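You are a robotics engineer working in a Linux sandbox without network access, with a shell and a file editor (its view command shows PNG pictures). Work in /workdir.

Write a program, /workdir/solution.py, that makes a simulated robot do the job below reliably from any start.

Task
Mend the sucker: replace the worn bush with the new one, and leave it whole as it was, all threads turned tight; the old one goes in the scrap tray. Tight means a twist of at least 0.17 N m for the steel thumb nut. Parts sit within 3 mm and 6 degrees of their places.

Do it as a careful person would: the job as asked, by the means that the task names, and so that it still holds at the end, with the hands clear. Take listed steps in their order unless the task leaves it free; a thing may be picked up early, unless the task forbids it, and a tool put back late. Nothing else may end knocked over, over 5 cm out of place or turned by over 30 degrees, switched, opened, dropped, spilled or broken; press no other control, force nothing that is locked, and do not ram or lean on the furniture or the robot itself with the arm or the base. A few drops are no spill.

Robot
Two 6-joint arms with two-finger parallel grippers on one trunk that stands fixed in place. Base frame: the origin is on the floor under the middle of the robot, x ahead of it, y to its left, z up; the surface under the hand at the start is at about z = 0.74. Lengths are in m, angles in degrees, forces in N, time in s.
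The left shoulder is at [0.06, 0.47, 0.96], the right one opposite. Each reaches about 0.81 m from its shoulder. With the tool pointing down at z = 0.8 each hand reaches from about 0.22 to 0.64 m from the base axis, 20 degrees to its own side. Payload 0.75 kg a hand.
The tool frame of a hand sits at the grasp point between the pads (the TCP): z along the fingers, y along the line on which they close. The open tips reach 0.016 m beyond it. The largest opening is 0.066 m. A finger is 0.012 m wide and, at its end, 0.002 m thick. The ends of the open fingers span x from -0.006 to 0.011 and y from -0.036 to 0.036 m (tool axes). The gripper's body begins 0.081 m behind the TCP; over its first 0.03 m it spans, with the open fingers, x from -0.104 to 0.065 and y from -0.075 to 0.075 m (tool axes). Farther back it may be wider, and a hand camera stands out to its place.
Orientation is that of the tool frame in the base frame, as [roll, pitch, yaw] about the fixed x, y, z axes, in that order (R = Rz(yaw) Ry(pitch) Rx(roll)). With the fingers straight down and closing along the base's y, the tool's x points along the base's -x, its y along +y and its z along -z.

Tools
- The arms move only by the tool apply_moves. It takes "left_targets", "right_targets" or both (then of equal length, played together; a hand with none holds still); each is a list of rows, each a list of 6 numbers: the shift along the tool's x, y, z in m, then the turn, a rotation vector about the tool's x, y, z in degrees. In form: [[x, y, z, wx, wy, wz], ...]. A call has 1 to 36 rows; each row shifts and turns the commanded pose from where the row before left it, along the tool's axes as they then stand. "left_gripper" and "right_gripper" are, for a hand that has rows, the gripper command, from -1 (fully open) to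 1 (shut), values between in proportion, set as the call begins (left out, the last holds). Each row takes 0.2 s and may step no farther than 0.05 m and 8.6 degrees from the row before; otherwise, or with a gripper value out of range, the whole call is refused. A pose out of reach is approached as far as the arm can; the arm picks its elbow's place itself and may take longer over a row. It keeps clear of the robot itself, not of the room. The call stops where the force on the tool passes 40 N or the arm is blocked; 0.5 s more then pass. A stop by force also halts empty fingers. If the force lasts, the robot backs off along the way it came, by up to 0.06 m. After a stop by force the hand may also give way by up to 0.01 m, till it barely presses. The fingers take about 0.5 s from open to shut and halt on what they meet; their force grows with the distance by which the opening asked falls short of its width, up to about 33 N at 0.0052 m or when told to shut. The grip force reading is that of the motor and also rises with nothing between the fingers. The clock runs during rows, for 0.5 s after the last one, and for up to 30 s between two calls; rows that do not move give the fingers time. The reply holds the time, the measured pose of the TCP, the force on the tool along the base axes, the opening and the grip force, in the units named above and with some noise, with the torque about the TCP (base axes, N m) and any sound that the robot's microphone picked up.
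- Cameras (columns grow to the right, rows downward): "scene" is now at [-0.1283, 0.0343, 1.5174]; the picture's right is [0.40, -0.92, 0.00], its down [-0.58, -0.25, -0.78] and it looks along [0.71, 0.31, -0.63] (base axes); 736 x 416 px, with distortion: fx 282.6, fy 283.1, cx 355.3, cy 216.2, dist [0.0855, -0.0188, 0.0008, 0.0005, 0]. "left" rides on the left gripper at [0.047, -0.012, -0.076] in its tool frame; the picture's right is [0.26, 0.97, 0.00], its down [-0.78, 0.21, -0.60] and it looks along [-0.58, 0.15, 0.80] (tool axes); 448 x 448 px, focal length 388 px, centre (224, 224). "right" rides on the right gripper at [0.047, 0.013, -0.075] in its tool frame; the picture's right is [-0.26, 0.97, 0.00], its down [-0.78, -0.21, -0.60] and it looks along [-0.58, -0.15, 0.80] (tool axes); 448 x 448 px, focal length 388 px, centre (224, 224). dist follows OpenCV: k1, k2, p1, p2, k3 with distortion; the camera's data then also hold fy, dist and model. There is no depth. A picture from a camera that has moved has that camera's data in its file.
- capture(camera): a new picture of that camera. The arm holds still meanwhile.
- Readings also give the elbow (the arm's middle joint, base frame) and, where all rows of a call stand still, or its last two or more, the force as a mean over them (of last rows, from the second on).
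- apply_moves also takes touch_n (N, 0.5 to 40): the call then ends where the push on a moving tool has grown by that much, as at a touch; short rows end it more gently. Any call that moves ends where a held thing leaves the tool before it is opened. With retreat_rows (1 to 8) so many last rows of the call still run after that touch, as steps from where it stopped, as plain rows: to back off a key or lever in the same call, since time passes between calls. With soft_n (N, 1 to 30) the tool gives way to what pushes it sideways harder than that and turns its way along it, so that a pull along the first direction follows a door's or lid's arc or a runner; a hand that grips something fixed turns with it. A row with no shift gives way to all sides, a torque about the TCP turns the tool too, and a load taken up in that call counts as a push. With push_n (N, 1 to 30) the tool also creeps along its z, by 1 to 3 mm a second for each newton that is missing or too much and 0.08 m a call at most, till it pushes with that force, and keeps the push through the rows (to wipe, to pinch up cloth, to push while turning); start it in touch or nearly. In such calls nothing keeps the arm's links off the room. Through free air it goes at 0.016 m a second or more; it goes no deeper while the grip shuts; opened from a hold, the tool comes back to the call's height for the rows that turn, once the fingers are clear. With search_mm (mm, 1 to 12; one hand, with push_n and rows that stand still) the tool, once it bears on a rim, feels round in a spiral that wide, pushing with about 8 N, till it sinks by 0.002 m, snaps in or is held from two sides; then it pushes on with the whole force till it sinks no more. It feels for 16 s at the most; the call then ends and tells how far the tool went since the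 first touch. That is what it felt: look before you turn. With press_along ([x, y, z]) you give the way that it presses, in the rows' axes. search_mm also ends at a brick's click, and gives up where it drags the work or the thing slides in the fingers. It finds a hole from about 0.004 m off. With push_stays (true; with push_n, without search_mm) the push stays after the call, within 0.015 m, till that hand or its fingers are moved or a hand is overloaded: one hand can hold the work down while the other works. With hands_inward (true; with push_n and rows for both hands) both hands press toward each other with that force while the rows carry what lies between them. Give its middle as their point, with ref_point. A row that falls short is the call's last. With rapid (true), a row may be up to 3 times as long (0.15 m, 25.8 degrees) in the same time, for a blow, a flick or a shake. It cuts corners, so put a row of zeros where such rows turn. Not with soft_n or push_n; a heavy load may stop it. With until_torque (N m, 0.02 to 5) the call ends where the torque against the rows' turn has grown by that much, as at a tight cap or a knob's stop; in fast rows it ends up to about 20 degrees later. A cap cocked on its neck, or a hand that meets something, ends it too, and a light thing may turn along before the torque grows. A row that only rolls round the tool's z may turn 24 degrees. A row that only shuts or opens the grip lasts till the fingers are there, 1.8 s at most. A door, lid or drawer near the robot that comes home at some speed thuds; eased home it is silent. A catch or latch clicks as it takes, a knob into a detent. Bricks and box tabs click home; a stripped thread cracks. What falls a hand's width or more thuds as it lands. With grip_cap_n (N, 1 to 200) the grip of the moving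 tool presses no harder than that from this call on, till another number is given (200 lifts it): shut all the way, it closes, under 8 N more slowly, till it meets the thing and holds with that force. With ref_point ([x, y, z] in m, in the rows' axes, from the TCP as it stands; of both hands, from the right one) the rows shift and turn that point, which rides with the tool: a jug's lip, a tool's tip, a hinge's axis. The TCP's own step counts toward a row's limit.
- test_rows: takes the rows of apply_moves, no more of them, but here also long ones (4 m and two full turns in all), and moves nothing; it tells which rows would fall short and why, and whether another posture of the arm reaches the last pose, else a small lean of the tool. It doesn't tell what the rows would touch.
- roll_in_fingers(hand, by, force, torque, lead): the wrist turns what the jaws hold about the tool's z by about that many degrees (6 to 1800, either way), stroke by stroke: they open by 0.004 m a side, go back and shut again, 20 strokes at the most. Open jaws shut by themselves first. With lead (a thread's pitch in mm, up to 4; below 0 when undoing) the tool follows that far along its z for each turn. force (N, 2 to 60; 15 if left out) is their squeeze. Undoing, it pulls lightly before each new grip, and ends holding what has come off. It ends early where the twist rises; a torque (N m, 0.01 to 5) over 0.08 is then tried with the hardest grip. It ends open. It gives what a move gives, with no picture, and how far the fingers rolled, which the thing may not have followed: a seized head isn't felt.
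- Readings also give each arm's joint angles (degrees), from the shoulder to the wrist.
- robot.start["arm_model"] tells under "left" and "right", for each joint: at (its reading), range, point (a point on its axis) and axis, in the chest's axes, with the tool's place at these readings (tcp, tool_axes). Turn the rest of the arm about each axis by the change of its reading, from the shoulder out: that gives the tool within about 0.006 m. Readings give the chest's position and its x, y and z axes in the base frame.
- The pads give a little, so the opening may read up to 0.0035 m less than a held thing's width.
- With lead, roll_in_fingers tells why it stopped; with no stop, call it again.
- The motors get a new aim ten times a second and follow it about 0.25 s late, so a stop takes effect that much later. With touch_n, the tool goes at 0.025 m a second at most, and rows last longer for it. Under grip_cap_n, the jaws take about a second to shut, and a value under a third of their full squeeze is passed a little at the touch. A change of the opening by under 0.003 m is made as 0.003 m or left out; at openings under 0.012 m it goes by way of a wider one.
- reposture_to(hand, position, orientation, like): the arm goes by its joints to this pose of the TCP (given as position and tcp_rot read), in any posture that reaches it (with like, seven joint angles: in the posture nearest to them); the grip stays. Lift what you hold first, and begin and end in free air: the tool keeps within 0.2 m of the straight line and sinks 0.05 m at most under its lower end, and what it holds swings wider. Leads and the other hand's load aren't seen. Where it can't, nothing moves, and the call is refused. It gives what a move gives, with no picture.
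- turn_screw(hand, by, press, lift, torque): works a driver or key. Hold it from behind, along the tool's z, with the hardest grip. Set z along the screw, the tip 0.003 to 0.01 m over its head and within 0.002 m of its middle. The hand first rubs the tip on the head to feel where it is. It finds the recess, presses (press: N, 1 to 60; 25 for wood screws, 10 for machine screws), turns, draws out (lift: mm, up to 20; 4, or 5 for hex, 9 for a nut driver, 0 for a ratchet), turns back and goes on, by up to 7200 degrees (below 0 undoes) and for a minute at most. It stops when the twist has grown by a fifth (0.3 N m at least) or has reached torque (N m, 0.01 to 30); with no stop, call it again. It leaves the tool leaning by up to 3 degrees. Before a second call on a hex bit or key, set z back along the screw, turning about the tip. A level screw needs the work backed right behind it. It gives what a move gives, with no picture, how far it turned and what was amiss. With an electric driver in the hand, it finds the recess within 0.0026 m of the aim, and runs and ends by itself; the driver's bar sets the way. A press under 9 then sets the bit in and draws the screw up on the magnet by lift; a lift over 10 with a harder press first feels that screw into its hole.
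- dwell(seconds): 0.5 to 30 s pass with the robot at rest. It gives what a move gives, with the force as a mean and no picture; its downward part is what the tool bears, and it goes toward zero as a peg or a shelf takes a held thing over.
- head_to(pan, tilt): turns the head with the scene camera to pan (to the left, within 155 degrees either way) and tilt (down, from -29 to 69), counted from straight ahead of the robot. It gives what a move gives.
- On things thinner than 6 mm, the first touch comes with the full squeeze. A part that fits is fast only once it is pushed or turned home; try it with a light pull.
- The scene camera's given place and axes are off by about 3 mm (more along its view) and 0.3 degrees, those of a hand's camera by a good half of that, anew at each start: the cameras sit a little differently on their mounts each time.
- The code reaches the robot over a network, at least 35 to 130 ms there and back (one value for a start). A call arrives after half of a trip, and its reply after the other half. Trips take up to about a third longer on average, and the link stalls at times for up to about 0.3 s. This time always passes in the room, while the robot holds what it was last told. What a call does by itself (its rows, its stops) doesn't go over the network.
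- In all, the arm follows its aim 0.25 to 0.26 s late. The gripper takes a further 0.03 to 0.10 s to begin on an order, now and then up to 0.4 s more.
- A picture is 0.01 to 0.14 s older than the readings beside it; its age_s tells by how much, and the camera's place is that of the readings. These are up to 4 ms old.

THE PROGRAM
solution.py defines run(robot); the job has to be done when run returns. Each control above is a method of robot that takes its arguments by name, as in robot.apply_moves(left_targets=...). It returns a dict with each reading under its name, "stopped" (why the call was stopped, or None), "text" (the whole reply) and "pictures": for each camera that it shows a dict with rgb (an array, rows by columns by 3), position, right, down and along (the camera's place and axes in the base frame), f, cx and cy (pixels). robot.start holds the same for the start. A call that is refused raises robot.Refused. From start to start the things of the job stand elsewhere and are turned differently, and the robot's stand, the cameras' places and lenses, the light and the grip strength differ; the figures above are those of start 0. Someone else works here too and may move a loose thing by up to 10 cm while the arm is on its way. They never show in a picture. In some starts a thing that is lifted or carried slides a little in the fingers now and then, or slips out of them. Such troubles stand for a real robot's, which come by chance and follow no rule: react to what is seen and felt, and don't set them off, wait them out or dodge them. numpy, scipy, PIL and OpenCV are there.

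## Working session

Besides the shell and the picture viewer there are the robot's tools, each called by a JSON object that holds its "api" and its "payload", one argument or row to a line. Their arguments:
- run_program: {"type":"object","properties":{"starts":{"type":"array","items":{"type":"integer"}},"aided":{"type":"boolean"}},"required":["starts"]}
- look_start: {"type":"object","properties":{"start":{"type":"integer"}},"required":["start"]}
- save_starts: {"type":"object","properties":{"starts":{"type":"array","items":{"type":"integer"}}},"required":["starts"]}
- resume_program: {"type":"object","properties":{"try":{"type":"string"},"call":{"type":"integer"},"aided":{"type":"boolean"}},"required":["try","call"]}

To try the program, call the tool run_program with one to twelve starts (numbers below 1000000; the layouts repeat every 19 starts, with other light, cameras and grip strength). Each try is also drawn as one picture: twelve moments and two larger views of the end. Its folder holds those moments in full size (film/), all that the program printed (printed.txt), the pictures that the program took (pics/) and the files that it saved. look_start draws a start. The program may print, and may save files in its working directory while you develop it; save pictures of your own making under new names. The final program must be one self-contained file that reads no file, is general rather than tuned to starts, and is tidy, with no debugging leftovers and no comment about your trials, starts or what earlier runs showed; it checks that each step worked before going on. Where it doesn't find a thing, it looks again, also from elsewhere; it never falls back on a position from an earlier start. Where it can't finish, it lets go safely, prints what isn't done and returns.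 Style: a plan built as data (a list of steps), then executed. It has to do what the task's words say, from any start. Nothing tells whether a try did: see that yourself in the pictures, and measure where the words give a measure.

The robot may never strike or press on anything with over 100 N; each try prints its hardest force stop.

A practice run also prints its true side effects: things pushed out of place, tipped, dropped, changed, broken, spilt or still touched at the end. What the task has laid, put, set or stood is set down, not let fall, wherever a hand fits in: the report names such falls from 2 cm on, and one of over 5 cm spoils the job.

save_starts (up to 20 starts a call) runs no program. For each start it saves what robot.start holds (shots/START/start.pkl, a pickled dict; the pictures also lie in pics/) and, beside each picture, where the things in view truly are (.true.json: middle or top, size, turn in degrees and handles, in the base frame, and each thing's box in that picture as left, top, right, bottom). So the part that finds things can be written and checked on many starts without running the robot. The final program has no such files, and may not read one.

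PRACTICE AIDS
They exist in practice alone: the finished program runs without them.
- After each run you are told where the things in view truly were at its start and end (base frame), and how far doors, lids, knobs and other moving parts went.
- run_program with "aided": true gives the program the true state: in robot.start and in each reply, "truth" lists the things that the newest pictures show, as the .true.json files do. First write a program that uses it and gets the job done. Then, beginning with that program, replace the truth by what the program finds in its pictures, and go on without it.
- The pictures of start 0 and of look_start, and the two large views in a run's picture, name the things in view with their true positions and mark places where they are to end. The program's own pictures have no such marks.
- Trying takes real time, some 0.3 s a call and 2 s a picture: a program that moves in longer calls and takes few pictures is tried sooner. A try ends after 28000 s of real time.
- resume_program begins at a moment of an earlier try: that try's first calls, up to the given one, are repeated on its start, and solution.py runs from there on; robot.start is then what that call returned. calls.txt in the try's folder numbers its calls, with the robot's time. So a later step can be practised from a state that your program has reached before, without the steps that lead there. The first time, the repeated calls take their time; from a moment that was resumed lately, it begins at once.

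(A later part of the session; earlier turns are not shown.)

{"api": "run_program", "payload": {
  "starts": [293,294,295,296,297,298,299,300,301,302,303,304],
  "aided": false
}}

```text
start 293: the program ran to its end; ended at 1545 s after 1171 calls; force stops 2, the hardest at 48 N; side effects: none; picture: runs/093_start293/film.png
truly, at the start (base frame, m): new bush middle [0.472, 0.1, 0.755], turned 139.0 degrees; blue cover plate middle [0.54, 0.12, 0.804], turned -90.0 degrees; white spacer ring middle [0.54, 0.12, 0.832], turned -90.0 degrees; steel thumb nut middle [0.54, 0.165, 0.814], turned -90.0 degrees; steel thumb nut middle [0.54, 0.075, 0.814], turned -90.0 degrees; red sucker cup middle [0.54, 0.12, 0.847], turned -90.0 degrees; worn bush middle [0.54, 0.12, 0.793], turned -90.0 degrees; scrap tray top [0.27, -0.16, 0.744], turned -101.0 degrees; scrap tray middle [0.27, -0.16, 0.752], turned -101.0 degrees
truly, at the end (base frame, m): sucker piston middle [0.54, 0.12, 0.802], turned -95.0 degrees; new bush middle [0.54, 0.119, 0.793], turned 109.0 degrees; blue cover plate middle [0.539, 0.12, 0.804], turned -90.0 degrees; white spacer ring middle [0.54, 0.119, 0.832], turned -88.0 degrees; steel thumb nut middle [0.54, 0.165, 0.814], turned -135.0 degrees; steel thumb nut middle [0.54, 0.075, 0.814], turned -62.0 degrees; red sucker cup middle [0.54, 0.12, 0.847], turned -91.0 degrees; worn bush middle [0.266, -0.16, 0.759], turned -117.0 degrees; scrap tray top [0.27, -0.16, 0.744], turned -101.0 degrees; scrap tray middle [0.27, -0.16, 0.752], turned -101.0 degrees
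take off plate: the left hand was stopped on its way
screw on second nut: the part has left the fingers
The sucker is mended, and the worn bush is in the scrap tray.

start 294: the program ran to its end; ended at 1447 s after 1106 calls; force stops 1, the hardest at 40 N; side effects: none; picture: runs/093_start294/film.png
truly, at the start (base frame, m): sucker piston middle [0.58, 0.255, 0.802], turned -45.0 degrees; new bush middle [0.372, 0.324, 0.755], turned 66.0 degrees; blue cover plate middle [0.58, 0.255, 0.804], turned -45.0 degrees; white spacer ring middle [0.58, 0.255, 0.832], turned -45.0 degrees; steel thumb nut middle [0.548, 0.286, 0.814], turned -45.0 degrees; steel thumb nut middle [0.612, 0.223, 0.814], turned -45.0 degrees; red sucker cup middle [0.58, 0.255, 0.847], turned -45.0 degrees; worn bush middle [0.58, 0.255, 0.793], turned -45.0 degrees; scrap tray top [0.587, -0.134, 0.744], turned -56.0 degrees; scrap tray middle [0.587, -0.134, 0.752], turned -56.0 degrees
truly, at the end (base frame, m): sucker piston middle [0.58, 0.255, 0.802], turned -38.0 degrees; new bush middle [0.58, 0.254, 0.793], turned 77.0 degrees; blue cover plate middle [0.579, 0.254, 0.804], turned -45.0 degrees; white spacer ring middle [0.581, 0.255, 0.832], turned -48.0 degrees; steel thumb nut middle [0.548, 0.286, 0.814], turned -83.0 degrees; steel thumb nut middle [0.612, 0.223, 0.814], turned -67.0 degrees; red sucker cup middle [0.58, 0.255, 0.847], turned -46.0 degrees; worn bush middle [0.593, -0.136, 0.759], turned -102.0 degrees; scrap tray top [0.587, -0.134, 0.744], turned -56.0 degrees; scrap tray middle [0.587, -0.134, 0.752], turned -56.0 degrees
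take off plate: the part has left the fingers
scrap worn bush: the part has left the fingers
The sucker is mended, and the worn bush is in the scrap tray.

start 295: the program ran to its end; ended at 1462 s after 1071 calls; force stops 0; side effects: none; picture: runs/093_start295/film.png
truly, at the start (base frame, m): new bush middle [0.644, 0.201, 0.755], turned 26.0 degrees; blue cover plate middle [0.54, 0.17, 0.804], turned -90.0 degrees; steel thumb nut middle [0.54, 0.215, 0.814], turned -90.0 degrees; steel thumb nut middle [0.54, 0.125, 0.814], turned -90.0 degrees; red sucker cup middle [0.54, 0.17, 0.847], turned -90.0 degrees; worn bush middle [0.54, 0.17, 0.793], turned -90.0 degrees; scrap tray top [0.27, -0.11, 0.744], turned -101.0 degrees; scrap tray middle [0.27, -0.11, 0.752], turned -101.0 degrees
truly, at the end (base frame, m): sucker piston middle [0.54, 0.17, 0.802], turned -91.0 degrees; new bush middle [0.541, 0.17, 0.793], turned 9.0 degrees; blue cover plate middle [0.54, 0.171, 0.804], turned -90.0 degrees; white spacer ring middle [0.54, 0.17, 0.832], turned -92.0 degrees; steel thumb nut middle [0.54, 0.215, 0.814], turned -129.0 degrees; steel thumb nut middle [0.54, 0.125, 0.814], turned -107.0 degrees; red sucker cup middle [0.54, 0.17, 0.847], turned -91.0 degrees; worn bush middle [0.269, -0.106, 0.759], turned -119.0 degrees; scrap tray top [0.27, -0.11, 0.744], turned -101.0 degrees; scrap tray middle [0.27, -0.11, 0.752], turned -101.0 degrees
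The sucker is mended, and the worn bush is in the scrap tray.

start 296: the program ran to its end; ended at 1382 s after 1006 calls; force stops 0; side effects: none; picture: runs/093_start296/film.png
truly, at the start (base frame, m): sucker piston middle [0.54, 0.17, 0.802], turned -90.0 degrees; new bush middle [0.601, 0.119, 0.755], turned 163.0 degrees; blue cover plate middle [0.54, 0.17, 0.804], turned -90.0 degrees; white spacer ring middle [0.54, 0.17, 0.832], turned -90.0 degrees; steel thumb nut middle [0.54, 0.215, 0.814], turned -90.0 degrees; steel thumb nut middle [0.54, 0.125, 0.814], turned -90.0 degrees; red sucker cup middle [0.54, 0.17, 0.847], turned -90.0 degrees; worn bush middle [0.54, 0.17, 0.793], turned -90.0 degrees; scrap tray top [0.27, -0.11, 0.744], turned -101.0 degrees; scrap tray middle [0.27, -0.11, 0.752], turned -101.0 degrees
truly, at the end (base frame, m): sucker piston middle [0.54, 0.17, 0.802], turned -89.0 degrees; new bush middle [0.54, 0.17, 0.793], turned 144.0 degrees; blue cover plate middle [0.54, 0.17, 0.804], turned -90.0 degrees; white spacer ring middle [0.54, 0.17, 0.832], turned -97.0 degrees; steel thumb nut middle [0.54, 0.215, 0.814], turned -130.0 degrees; steel thumb nut middle [0.54, 0.125, 0.814], turned -52.0 degrees; red sucker cup middle [0.54, 0.17, 0.847], turned -89.0 degrees; worn bush middle [0.262, -0.1, 0.759], turned -121.0 degrees; scrap tray top [0.27, -0.11, 0.744], turned -101.0 degrees; scrap tray middle [0.27, -0.11, 0.752], turned -101.0 degrees
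The sucker is mended, and the worn bush is in the scrap tray.

start 297: the program ran to its end; ended at 1494 s after 1149 calls; force stops 2, the hardest at 40 N; side effects: none; picture: runs/093_start297/film.png
truly, at the start (base frame, m): sucker piston middle [0.54, 0.12, 0.802], turned -90.0 degrees; new bush middle [0.555, 0.252, 0.755], turned 111.0 degrees; blue cover plate middle [0.54, 0.12, 0.804], turned -90.0 degrees; white spacer ring middle [0.54, 0.12, 0.832], turned -90.0 degrees; steel thumb nut middle [0.54, 0.165, 0.814], turned -90.0 degrees; steel thumb nut middle [0.54, 0.075, 0.814], turned -90.0 degrees; red sucker cup middle [0.54, 0.12, 0.847], turned -90.0 degrees; worn bush middle [0.54, 0.12, 0.793], turned -90.0 degrees; scrap tray top [0.27, -0.16, 0.744], turned -101.0 degrees; scrap tray middle [0.27, -0.16, 0.752], turned -101.0 degrees
truly, at the end (base frame, m): sucker piston middle [0.54, 0.12, 0.802], turned -93.0 degrees; new bush middle [0.54, 0.12, 0.793], turned 108.0 degrees; blue cover plate middle [0.539, 0.12, 0.804], turned -90.0 degrees; white spacer ring middle [0.54, 0.119, 0.832], turned -88.0 degrees; steel thumb nut middle [0.54, 0.165, 0.814], turned -131.0 degrees; steel thumb nut middle [0.54, 0.075, 0.814], turned -76.0 degrees; red sucker cup middle [0.54, 0.12, 0.847], turned -91.0 degrees; worn bush middle [0.269, -0.16, 0.759], turned -106.0 degrees; scrap tray top [0.27, -0.16, 0.744], turned -101.0 degrees; scrap tray middle [0.27, -0.16, 0.752], turned -101.0 degrees
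The sucker is mended, and the worn bush is in the scrap tray.

start 298: the program ran to its end; ended at 1401 s after 786 calls; force stops 2, the hardest at 54 N; side effects: lifter nut1 on the floor; lifter ring on the floor; picture: runs/093_start298/film.png
truly, at the start (base frame, m): sucker piston middle [0.59, 0.22, 0.802], turned -90.0 degrees; new bush middle [0.492, 0.171, 0.755], turned -142.0 degrees; blue cover plate middle [0.59, 0.22, 0.804], turned -90.0 degrees; white spacer ring middle [0.59, 0.22, 0.832], turned -90.0 degrees; steel thumb nut middle [0.59, 0.265, 0.814], turned -90.0 degrees; steel thumb nut middle [0.59, 0.175, 0.814], turned -90.0 degrees; red sucker cup middle [0.59, 0.22, 0.847], turned -90.0 degrees; worn bush middle [0.59, 0.22, 0.793], turned -90.0 degrees; scrap tray top [0.32, -0.06, 0.744], turned -101.0 degrees; scrap tray middle [0.32, -0.06, 0.752], turned -101.0 degrees
truly, at the end (base frame, m): sucker piston middle [0.59, 0.22, 0.803], turned -89.0 degrees; blue cover plate middle [0.59, 0.219, 0.804], turned -89.0 degrees; steel thumb nut middle [0.405, 0.298, 0.746], turned -9.0 degrees; red sucker cup middle [0.475, 0.281, 0.748], turned -89.0 degrees; worn bush middle [0.322, -0.06, 0.759], turned -111.0 degrees; scrap tray top [0.32, -0.06, 0.744], turned -101.0 degrees; scrap tray middle [0.32, -0.06, 0.752], turned -101.0 degrees
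unscrew second nut: the part has left the fingers
put on plate: the part has left the fingers
screw on second nut: the fingers could not be put round the second nut
screw on second nut: the fingers missed the second nut
screw on second nut: the fingers missed the second nut
screw on second nut: the fingers missed the second nut
screw on second nut: the fingers missed the second nut
Not done: screw on second nut, screw on first nut, tighten second nut, tighten first nut, put on ring, snap on cup, straighten cup, stand clear

start 299: the program ran to its end; ended at 1388 s after 1054 calls; force stops 0; side effects: none; picture: runs/093_start299/film.png
truly, at the start (base frame, m): sucker piston middle [0.509, 0.255, 0.802], turned -45.0 degrees; new bush middle [0.331, 0.201, 0.755], turned -157.0 degrees; blue cover plate middle [0.509, 0.255, 0.804], turned -45.0 degrees; white spacer ring middle [0.509, 0.255, 0.832], turned -45.0 degrees; steel thumb nut middle [0.477, 0.286, 0.814], turned -45.0 degrees; steel thumb nut middle [0.541, 0.223, 0.814], turned -45.0 degrees; red sucker cup middle [0.509, 0.255, 0.847], turned -45.0 degrees; worn bush middle [0.509, 0.255, 0.793], turned -45.0 degrees; scrap tray top [0.516, -0.134, 0.744], turned -56.0 degrees; scrap tray middle [0.516, -0.134, 0.752], turned -56.0 degrees
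truly, at the end (base frame, m): sucker piston middle [0.509, 0.255, 0.802], turned -41.0 degrees; new bush middle [0.51, 0.254, 0.793], turned -135.0 degrees; blue cover plate middle [0.509, 0.255, 0.804], turned -45.0 degrees; white spacer ring middle [0.509, 0.254, 0.832], turned -35.0 degrees; steel thumb nut middle [0.477, 0.286, 0.814], turned -81.0 degrees; steel thumb nut middle [0.541, 0.223, 0.814], turned -74.0 degrees; red sucker cup middle [0.509, 0.255, 0.847], turned -41.0 degrees; worn bush middle [0.514, -0.136, 0.759], turned -36.0 degrees; scrap tray top [0.516, -0.134, 0.744], turned -56.0 degrees; scrap tray middle [0.516, -0.134, 0.752], turned -56.0 degrees; leaflet middle [0.726, 0.406, 0.873], turned -46.0 degrees
scrap worn bush: the part has left the fingers
The sucker is mended, and the worn bush is in the scrap tray.

start 300: the program ran to its end; ended at 1340 s after 1027 calls; force stops 0; side effects: none; picture: runs/093_start300/film.png
truly, at the start (base frame, m): new bush middle [0.605, 0.106, 0.755], turned -56.0 degrees; blue cover plate middle [0.54, 0.17, 0.804], turned -90.0 degrees; white spacer ring middle [0.54, 0.17, 0.832], turned -90.0 degrees; steel thumb nut middle [0.54, 0.215, 0.814], turned -90.0 degrees; steel thumb nut middle [0.54, 0.125, 0.814], turned -90.0 degrees; red sucker cup middle [0.54, 0.17, 0.847], turned -90.0 degrees; worn bush middle [0.54, 0.17, 0.793], turned -90.0 degrees; scrap tray top [0.27, -0.11, 0.744], turned -101.0 degrees; scrap tray middle [0.27, -0.11, 0.752], turned -101.0 degrees
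truly, at the end (base frame, m): sucker piston middle [0.54, 0.17, 0.802], turned -88.0 degrees; new bush middle [0.54, 0.17, 0.793], turned -108.0 degrees; blue cover plate middle [0.541, 0.171, 0.804], turned -90.0 degrees; white spacer ring middle [0.539, 0.17, 0.832], turned -108.0 degrees; steel thumb nut middle [0.54, 0.215, 0.814], turned -130.0 degrees; steel thumb nut middle [0.54, 0.125, 0.814], turned -76.0 degrees; red sucker cup middle [0.54, 0.17, 0.847], turned -87.0 degrees; worn bush middle [0.277, -0.113, 0.759], turned -113.0 degrees; scrap tray top [0.27, -0.11, 0.744], turned -101.0 degrees; scrap tray middle [0.27, -0.11, 0.752], turned -101.0 degrees
The sucker is mended, and the worn bush is in the scrap tray.

start 301: the program ran to its end; ended at 1621 s after 1214 calls; force stops 0; side effects: none; picture: runs/093_start301/film.png
truly, at the start (base frame, m): sucker piston middle [0.54, 0.12, 0.802], turned -90.0 degrees; new bush middle [0.457, 0.131, 0.755], turned 26.0 degrees; blue cover plate middle [0.54, 0.12, 0.804], turned -90.0 degrees; white spacer ring middle [0.54, 0.12, 0.832], turned -90.0 degrees; steel thumb nut middle [0.54, 0.165, 0.814], turned -90.0 degrees; steel thumb nut middle [0.54, 0.075, 0.814], turned -90.0 degrees; red sucker cup middle [0.54, 0.12, 0.847], turned -90.0 degrees; worn bush middle [0.54, 0.12, 0.793], turned -90.0 degrees; scrap tray top [0.27, -0.16, 0.744], turned -101.0 degrees; scrap tray middle [0.27, -0.16, 0.752], turned -101.0 degrees
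truly, at the end (base frame, m): sucker piston middle [0.54, 0.12, 0.802], turned -86.0 degrees; new bush middle [0.54, 0.12, 0.793], turned 37.0 degrees; blue cover plate middle [0.54, 0.121, 0.804], turned -90.0 degrees; white spacer ring middle [0.54, 0.12, 0.832], turned -94.0 degrees; steel thumb nut middle [0.54, 0.165, 0.814], turned -90.0 degrees; steel thumb nut middle [0.54, 0.075, 0.814], turned -76.0 degrees; red sucker cup middle [0.54, 0.12, 0.847], turned -90.0 degrees; worn bush middle [0.268, -0.154, 0.759], turned -108.0 degrees; scrap tray top [0.27, -0.16, 0.744], turned -101.0 degrees; scrap tray middle [0.27, -0.16, 0.752], turned -101.0 degrees
put on new bush: the new bush does not go onto its pin
The sucker is mended, and the worn bush is in the scrap tray.

start 302: the program ran to its end; ended at 1318 s after 1039 calls; force stops 0; side effects: none; picture: runs/093_start302/film.png
truly, at the start (base frame, m): new bush middle [0.621, 0.075, 0.755], turned 72.0 degrees; blue cover plate middle [0.54, 0.17, 0.804], turned -90.0 degrees; steel thumb nut middle [0.54, 0.215, 0.814], turned -90.0 degrees; steel thumb nut middle [0.54, 0.125, 0.814], turned -90.0 degrees; red sucker cup middle [0.54, 0.17, 0.847], turned -90.0 degrees; scrap tray top [0.487, 0.043, 0.744], turned -56.0 degrees; scrap tray middle [0.487, 0.043, 0.752], turned -56.0 degrees
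truly, at the end (base frame, m): sucker piston middle [0.54, 0.17, 0.802], turned -87.0 degrees; new bush middle [0.54, 0.17, 0.793], turned 72.0 degrees; blue cover plate middle [0.539, 0.17, 0.804], turned -90.0 degrees; white spacer ring middle [0.54, 0.17, 0.832], turned -93.0 degrees; steel thumb nut middle [0.54, 0.215, 0.814], turned -135.0 degrees; steel thumb nut middle [0.54, 0.125, 0.814], turned -74.0 degrees; red sucker cup middle [0.54, 0.17, 0.847], turned -90.0 degrees; worn bush middle [0.493, 0.044, 0.759], turned -95.0 degrees; scrap tray top [0.487, 0.043, 0.744], turned -56.0 degrees; scrap tray middle [0.487, 0.043, 0.752], turned -56.0 degrees
The sucker is mended, and the worn bush is in the scrap tray.

start 303: the program ran to its end; ended at 1324 s after 950 calls; force stops 0; side effects: none; picture: runs/093_start303/film.png
truly, at the start (base frame, m): sucker piston middle [0.54, 0.17, 0.802], turned -90.0 degrees; new bush middle [0.609, 0.306, 0.755], turned 20.0 degrees; blue cover plate middle [0.54, 0.17, 0.804], turned -90.0 degrees; white spacer ring middle [0.54, 0.17, 0.832], turned -90.0 degrees; steel thumb nut middle [0.54, 0.215, 0.814], turned -90.0 degrees; steel thumb nut middle [0.54, 0.125, 0.814], turned -90.0 degrees; red sucker cup middle [0.54, 0.17, 0.847], turned -90.0 degrees; worn bush middle [0.54, 0.17, 0.793], turned -90.0 degrees; scrap tray top [0.27, -0.11, 0.744], turned -101.0 degrees; scrap tray middle [0.27, -0.11, 0.752], turned -101.0 degrees
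truly, at the end (base frame, m): sucker piston middle [0.54, 0.17, 0.802], turned -92.0 degrees; new bush middle [0.54, 0.17, 0.793], turned -2.0 degrees; blue cover plate middle [0.54, 0.17, 0.804], turned -90.0 degrees; white spacer ring middle [0.539, 0.17, 0.832], turned -108.0 degrees; steel thumb nut middle [0.54, 0.215, 0.814], turned -131.0 degrees; steel thumb nut middle [0.54, 0.125, 0.814], turned -81.0 degrees; red sucker cup middle [0.54, 0.17, 0.847], turned -89.0 degrees; worn bush middle [0.264, -0.103, 0.759], turned -120.0 degrees; scrap tray top [0.27, -0.11, 0.744], turned -101.0 degrees; scrap tray middle [0.27, -0.11, 0.752], turned -101.0 degrees
The sucker is mended, and the worn bush is in the scrap tray.

start 304: the program ran to its end; ended at 1249 s after 941 calls; force stops 0; side effects: none; picture: runs/093_start304/film.png
truly, at the start (base frame, m): new bush middle [0.333, 0.271, 0.755], turned 20.0 degrees; blue cover plate middle [0.509, 0.255, 0.804], turned -45.0 degrees; steel thumb nut middle [0.477, 0.286, 0.814], turned -45.0 degrees; steel thumb nut middle [0.541, 0.223, 0.814], turned -45.0 degrees; red sucker cup middle [0.509, 0.255, 0.847], turned -45.0 degrees; scrap tray top [0.516, -0.134, 0.744], turned -56.0 degrees; scrap tray middle [0.516, -0.134, 0.752], turned -56.0 degrees
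truly, at the end (base frame, m): sucker piston middle [0.509, 0.254, 0.802], turned -41.0 degrees; new bush middle [0.509, 0.254, 0.793], turned 35.0 degrees; blue cover plate middle [0.51, 0.254, 0.804], turned -44.0 degrees; white spacer ring middle [0.51, 0.254, 0.832], turned -43.0 degrees; steel thumb nut middle [0.477, 0.286, 0.814], turned -82.0 degrees; steel thumb nut middle [0.541, 0.223, 0.814], turned -12.0 degrees; red sucker cup middle [0.509, 0.254, 0.847], turned -44.0 degrees; worn bush middle [0.509, -0.134, 0.759], turned -100.0 degrees; scrap tray top [0.516, -0.134, 0.744], turned -56.0 degrees; scrap tray middle [0.516, -0.134, 0.752], turned -56.0 degrees
The sucker is mended, and the worn bush is in the scrap tray.
```

View /workdir/runs/093_start298/film.png

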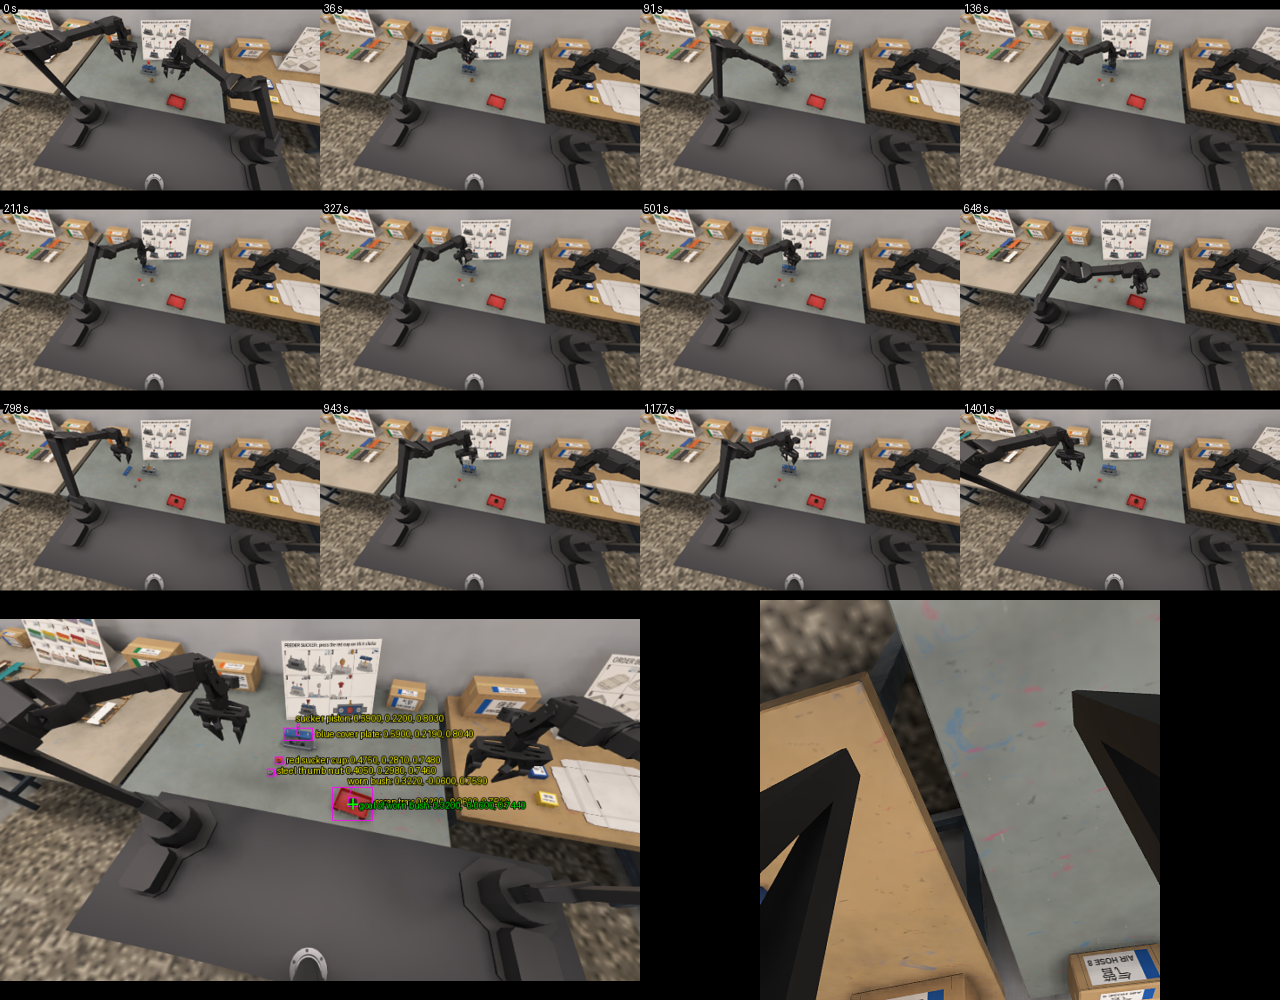

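```bash
cd /workdir && ls runs/093_start298/pics | grep png | tr '\n' ' '; ls runs/093_start298/film; grep -v "apply_moves$\|capture$\|reposture_to$" runs/093_start298/calls.txt | head -20; cat mont.py
```

```text
000_left.png 000_right.png 000_scene.png 003_scene.png 006_scene.png 008_left.png 009_left.png 012_left.png 015_left.png 016_scene.png 018_left.png 021_left.png 037_left.png 040_left.png 050_left.png 053_left.png 055_left.png 068_left.png 071_left.png 081_left.png 084_left.png 086_left.png 088_left.png 110_left.png 113_left.png 115_left.png 172_left.png 174_left.png 225_left.png 227_left.png 316_left.png 318_left.png 328_left.png 330_left.png 332_left.png 436_left.png 444_left.png 446_left.png 448_left.png 466_left.png 468_left.png 478_left.png 480_left.png 483_left.png 507_left.png 509_scene.png 512_left.png 524_left.png 526_left.png 528_left.png 530_left.png 541_left.png 543_left.png 545_left.png 552_left.png 581_left.png 593_left.png 609_left.png 613_left.png 615_left.png 617_left.png 619_left.png 629_left.png 637_left.png 639_left.png 641_left.png 649_left.png 651_left.png 662_left.png 669_left.png 679_left.png 683_left.png 685_left.png 687_left.png 690_left.png 692_left.png 695_left.png 698_left.png 700_left.png 702_left.png 705_left.png 708_left.png 710_left.png 713_left.png 715_left.png 717_left.png 721_left.png 723_left.png 725_left.png 728_left.png 730_left.png 732_left.png 735_left.png 739_left.png 741_left.png 743_left.png 749_left.png 752_left.png 755_left.png 757_left.png 759_left.png 762_left.png 764_left.png 766_left.png 769_left.png 772_left.png 774_left.png 776_left.png 779_left.png 782_left.png 785_left.png 788_left.png 790_left.png 793_left.png 795_left.png 797_left.png 800_left.png 802_left.png 812_left.png 814_left.png 824_left.png 826_left.png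 835_left.png 837_left.png 00_0s.png
01_36s.png
02_91s.png
03_136s.png
04_211s.png
05_327s.png
06_501s.png
07_648s.png
08_798s.png
09_943s.png
10_1177s.png
11_1401s.png
# mont.py RUN:START:n ... -> v/a.png
from dl import *
import sys
cache={};ims=[]
for a in sys.argv[1:]:
    r,s,n=a.split(':');k=r+':'+s
    if k not in cache: cache[k]=load(k)
    p=picture(cache[k],int(n));im=p['rgb'][:,:,::-1].copy();im=cv2.resize(im,(448*im.shape[1]//im.shape[0],448))
    cv2.putText(im,a,(4,16),0,0.55,(0,255,0),2);ims.append(im)
while len(ims)%3 and len(ims)>3: ims.append(ims[0]*0)
rows=[np.hstack(ims[k:k+3]) for k in range(0,len(ims),3)]
cv2.imwrite('v/a.png',np.vstack(rows))
```

```bash
cd /workdir && cat > mp.py <<'X'
# mp.py RUN:START n n n ... -> v/a.png from the pics folder
import sys,cv2,glob,numpy as np
r,s=sys.argv[1].split(':');ims=[]
for n in sys.argv[2:]:
    im=cv2.imread(glob.glob(f'runs/{r}_start{s}/pics/{int(n):03d}_*.png')[0]);im=cv2.resize(im,(400,400))
    cv2.putText(im,n,(4,16),0,0.55,(0,255,0),2);ims.append(im)
while len(ims)%4 and len(ims)>4: ims.append(ims[0]*0)
cv2.imwrite('v/a.png',np.vstack([np.hstack(ims[k:k+4]) for k in range(0,len(ims),4)]))
X
python3 mp.py 093:298 328 436 444 446 478 524 615 629 683 685 687 690
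```

```text
(no output)
```

View /workdir/v/a.png

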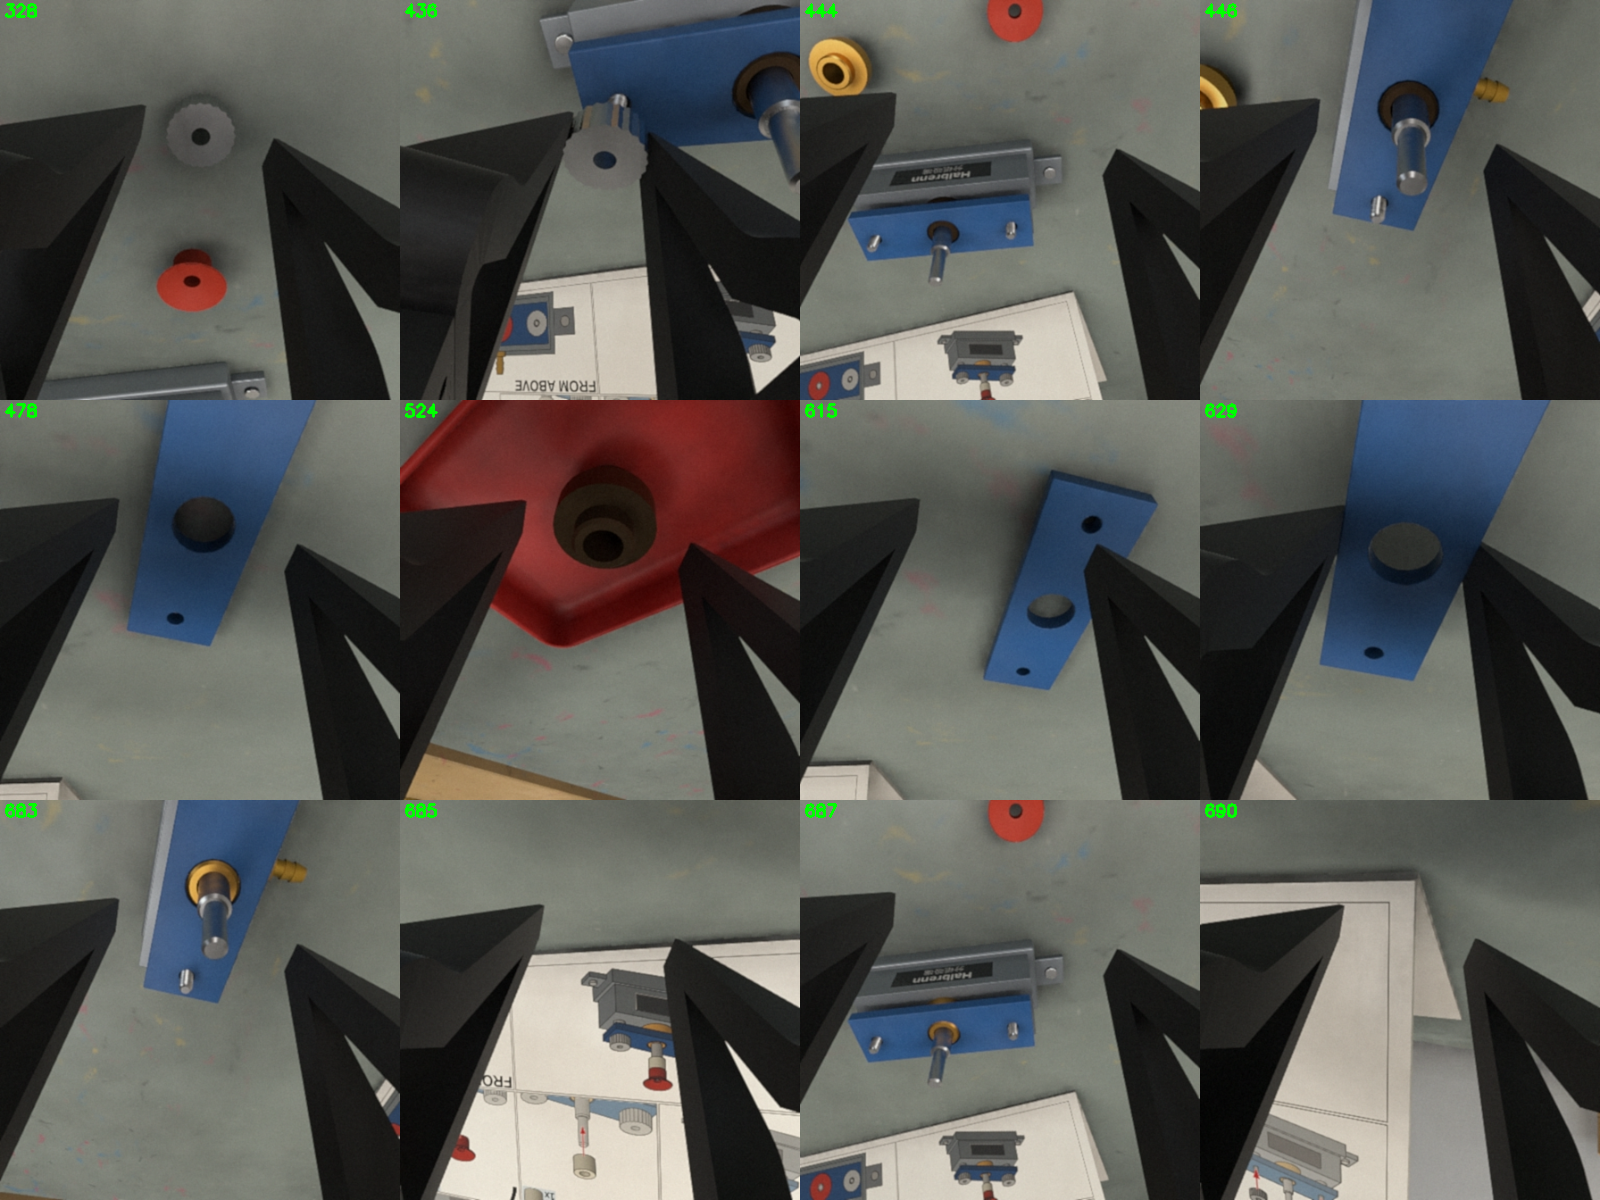

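```bash
cd /workdir && python3 - <<'X'
import cv2,numpy as np
ims=[]
for f in ('05_327s','06_501s','07_648s','08_798s'):
    im=cv2.imread(f'runs/093_start298/film/{f}.png');print(im.shape);h,w=im.shape[:2]
    ims.append(cv2.resize(im[int(.2*h):int(.62*h),int(.33*w):int(.62*w)],None,fx=4,fy=4,interpolation=cv2.INTER_CUBIC))
cv2.imwrite('v/b.png',np.vstack([np.hstack(ims[:2]),np.hstack(ims[2:])]))
X
python3 mp.py 093:298 692 695 698 700 702 705 708 710 713 715 739 743; sed -n '425,445p' runs/093_start298/calls.txt
```

```text
(400, 640, 3)
(400, 640, 3)
(400, 640, 3)
(400, 640, 3)
425 602.5 s apply_moves
426 603.5 s apply_moves
427 604.5 s apply_moves
428 605.6 s apply_moves
429 606.6 s reposture_to
430 608.1 s apply_moves
431 609.5 s apply_moves
432 609.6 s capture
433 614.5 s apply_moves
434 614.6 s capture
435 617.6 s apply_moves
436 617.8 s capture
437 619.3 s apply_moves
438 620.2 s apply_moves
439 621.0 s apply_moves
440 622.5 s apply_moves
441 623.3 s reposture_to
442 624.4 s apply_moves
443 625.4 s apply_moves
444 626.5 s apply_moves
445 627.5 s apply_moves
```

View /workdir/v/b.png

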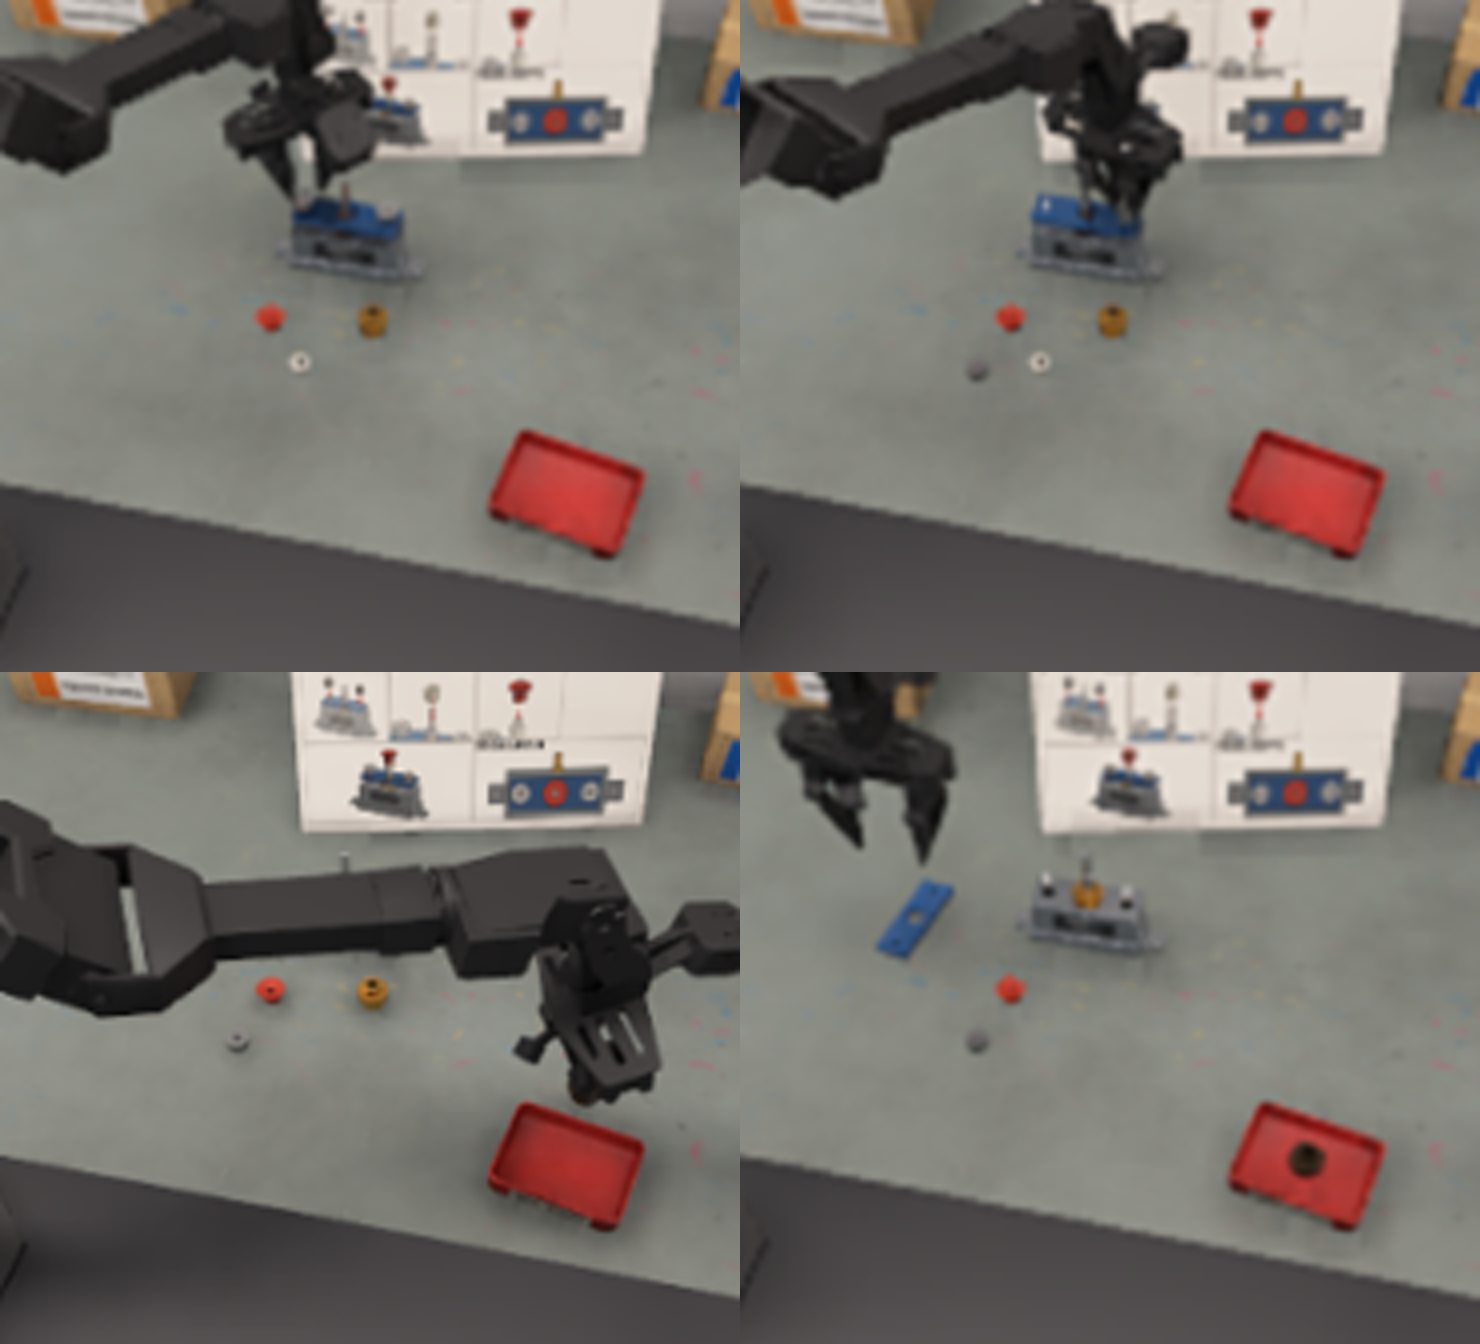

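View /workdir/v/a.png

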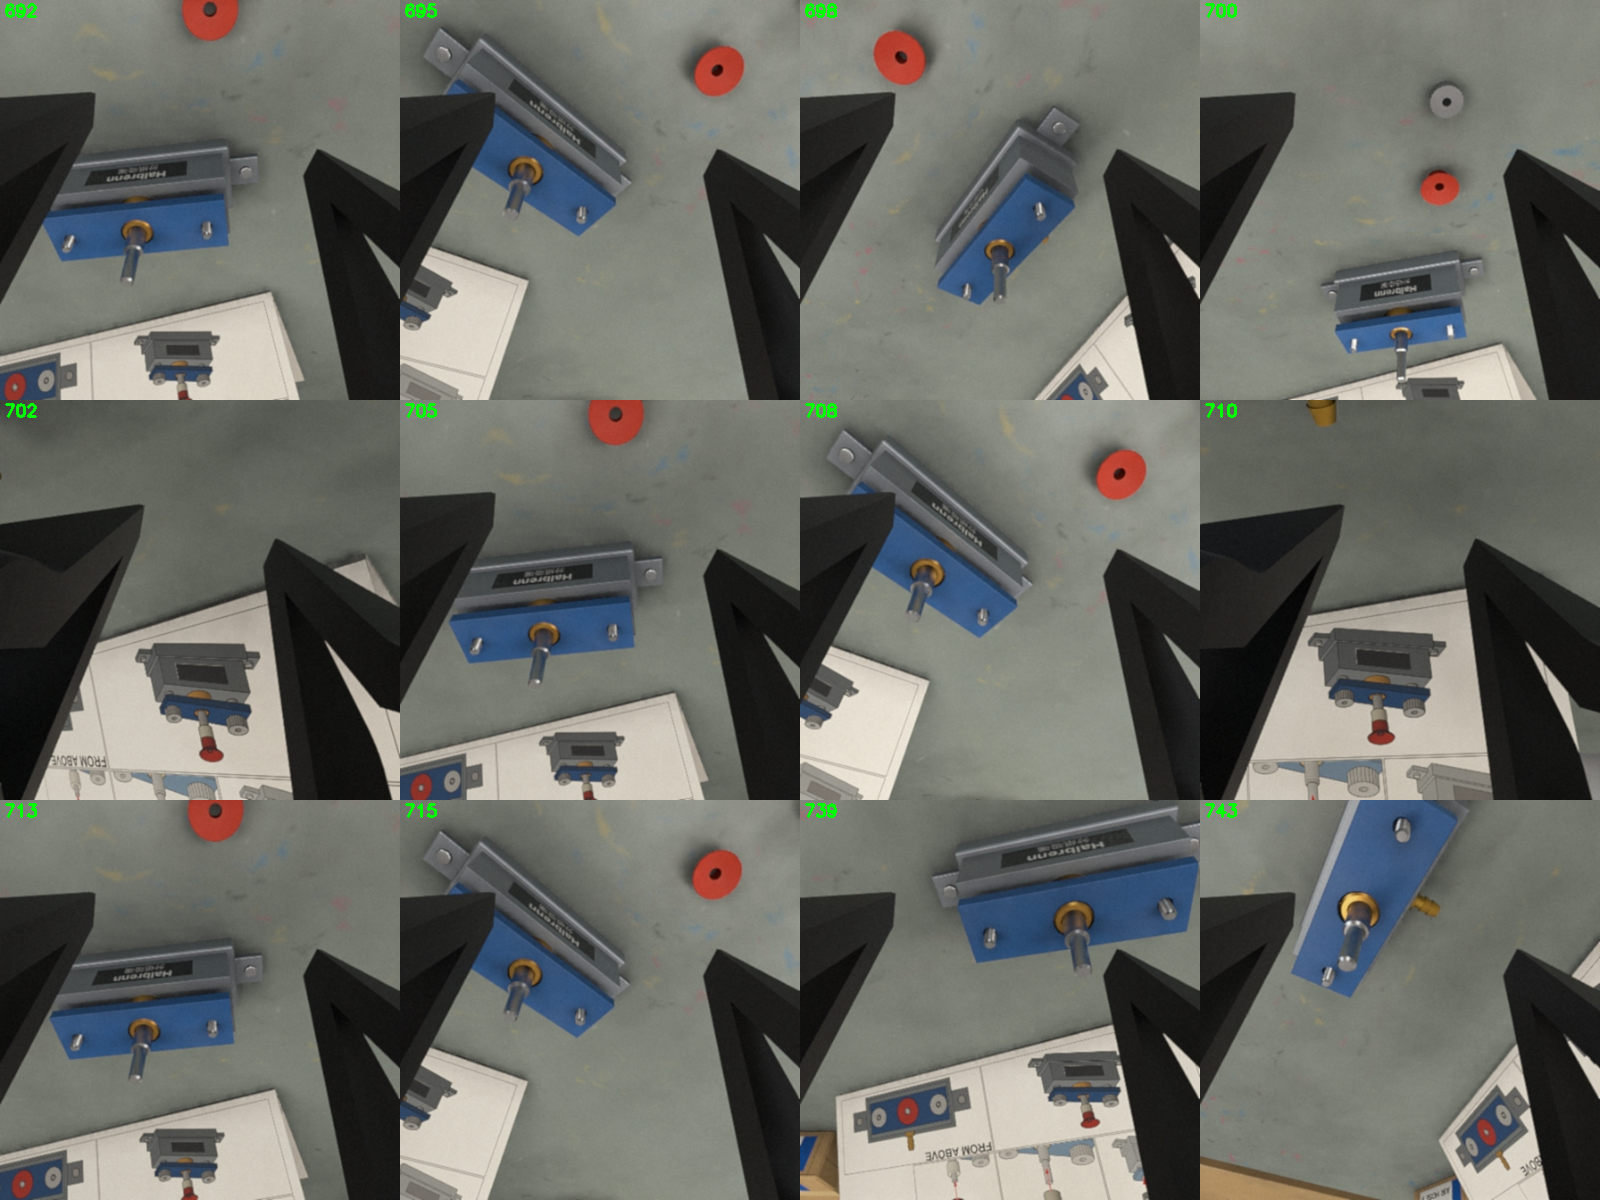

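```bash
cd /workdir && python3 mp.py 093:298 785 788 790 793 795 797 800 802 812 814 835 837; cat runs/0[5-9]*/printed.txt | grep "left the fingers" | sed -E 's/^\[[0-9]+\] //' | sort | uniq -c | sort -rn; ls -d runs/0[5-9]*/ | wc -l; grep -l "Not done" runs/0[5-9]*/printed.txt | tr '\n' ' '
```

```text
     14 scrap worn bush: the part has left the fingers
      9 screw on first nut: the part has left the fingers
      8 put on plate: the part has left the fingers
      6 unscrew second nut: the part has left the fingers
      6 take off plate: the part has left the fingers
      6 put on new bush: the part has left the fingers
      4 unscrew first nut: the part has left the fingers
      3 screw on second nut: the part has left the fingers
      2 take off ring: the part has left the fingers
      1 take off cup: the part has left the fingers
215
runs/050_start46/printed.txt runs/051_start50/printed.txt runs/055_start138/printed.txt runs/062_start231/printed.txt runs/063_start228/printed.txt runs/063_start231/printed.txt runs/063_start234/printed.txt runs/066_start234/printed.txt runs/067_start232/printed.txt runs/070_start200/printed.txt runs/070_start201/printed.txt runs/070_start202/printed.txt runs/070_start203/printed.txt runs/070_start204/printed.txt runs/070_start206/printed.txt runs/070_start208/printed.txt runs/070_start209/printed.txt runs/070_start210/printed.txt runs/073_start208/printed.txt runs/075_start204/printed.txt runs/080_start236/printed.txt runs/080_start239/printed.txt runs/081_start239/printed.txt runs/083_start264/printed.txt runs/083_start267/printed.txt runs/086_start0/printed.txt runs/086_start1/printed.txt runs/086_start2/printed.txt runs/086_start3/printed.txt runs/086_start4/printed.txt runs/086_start5/printed.txt runs/086_start6/printed.txt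 runs/086_start7/printed.txt runs/088_start20/printed.txt runs/088_start22/printed.txt runs/088_start24/printed.txt runs/088_start25/printed.txt runs/090_start286/printed.txt runs/093_start298/printed.txt 
```

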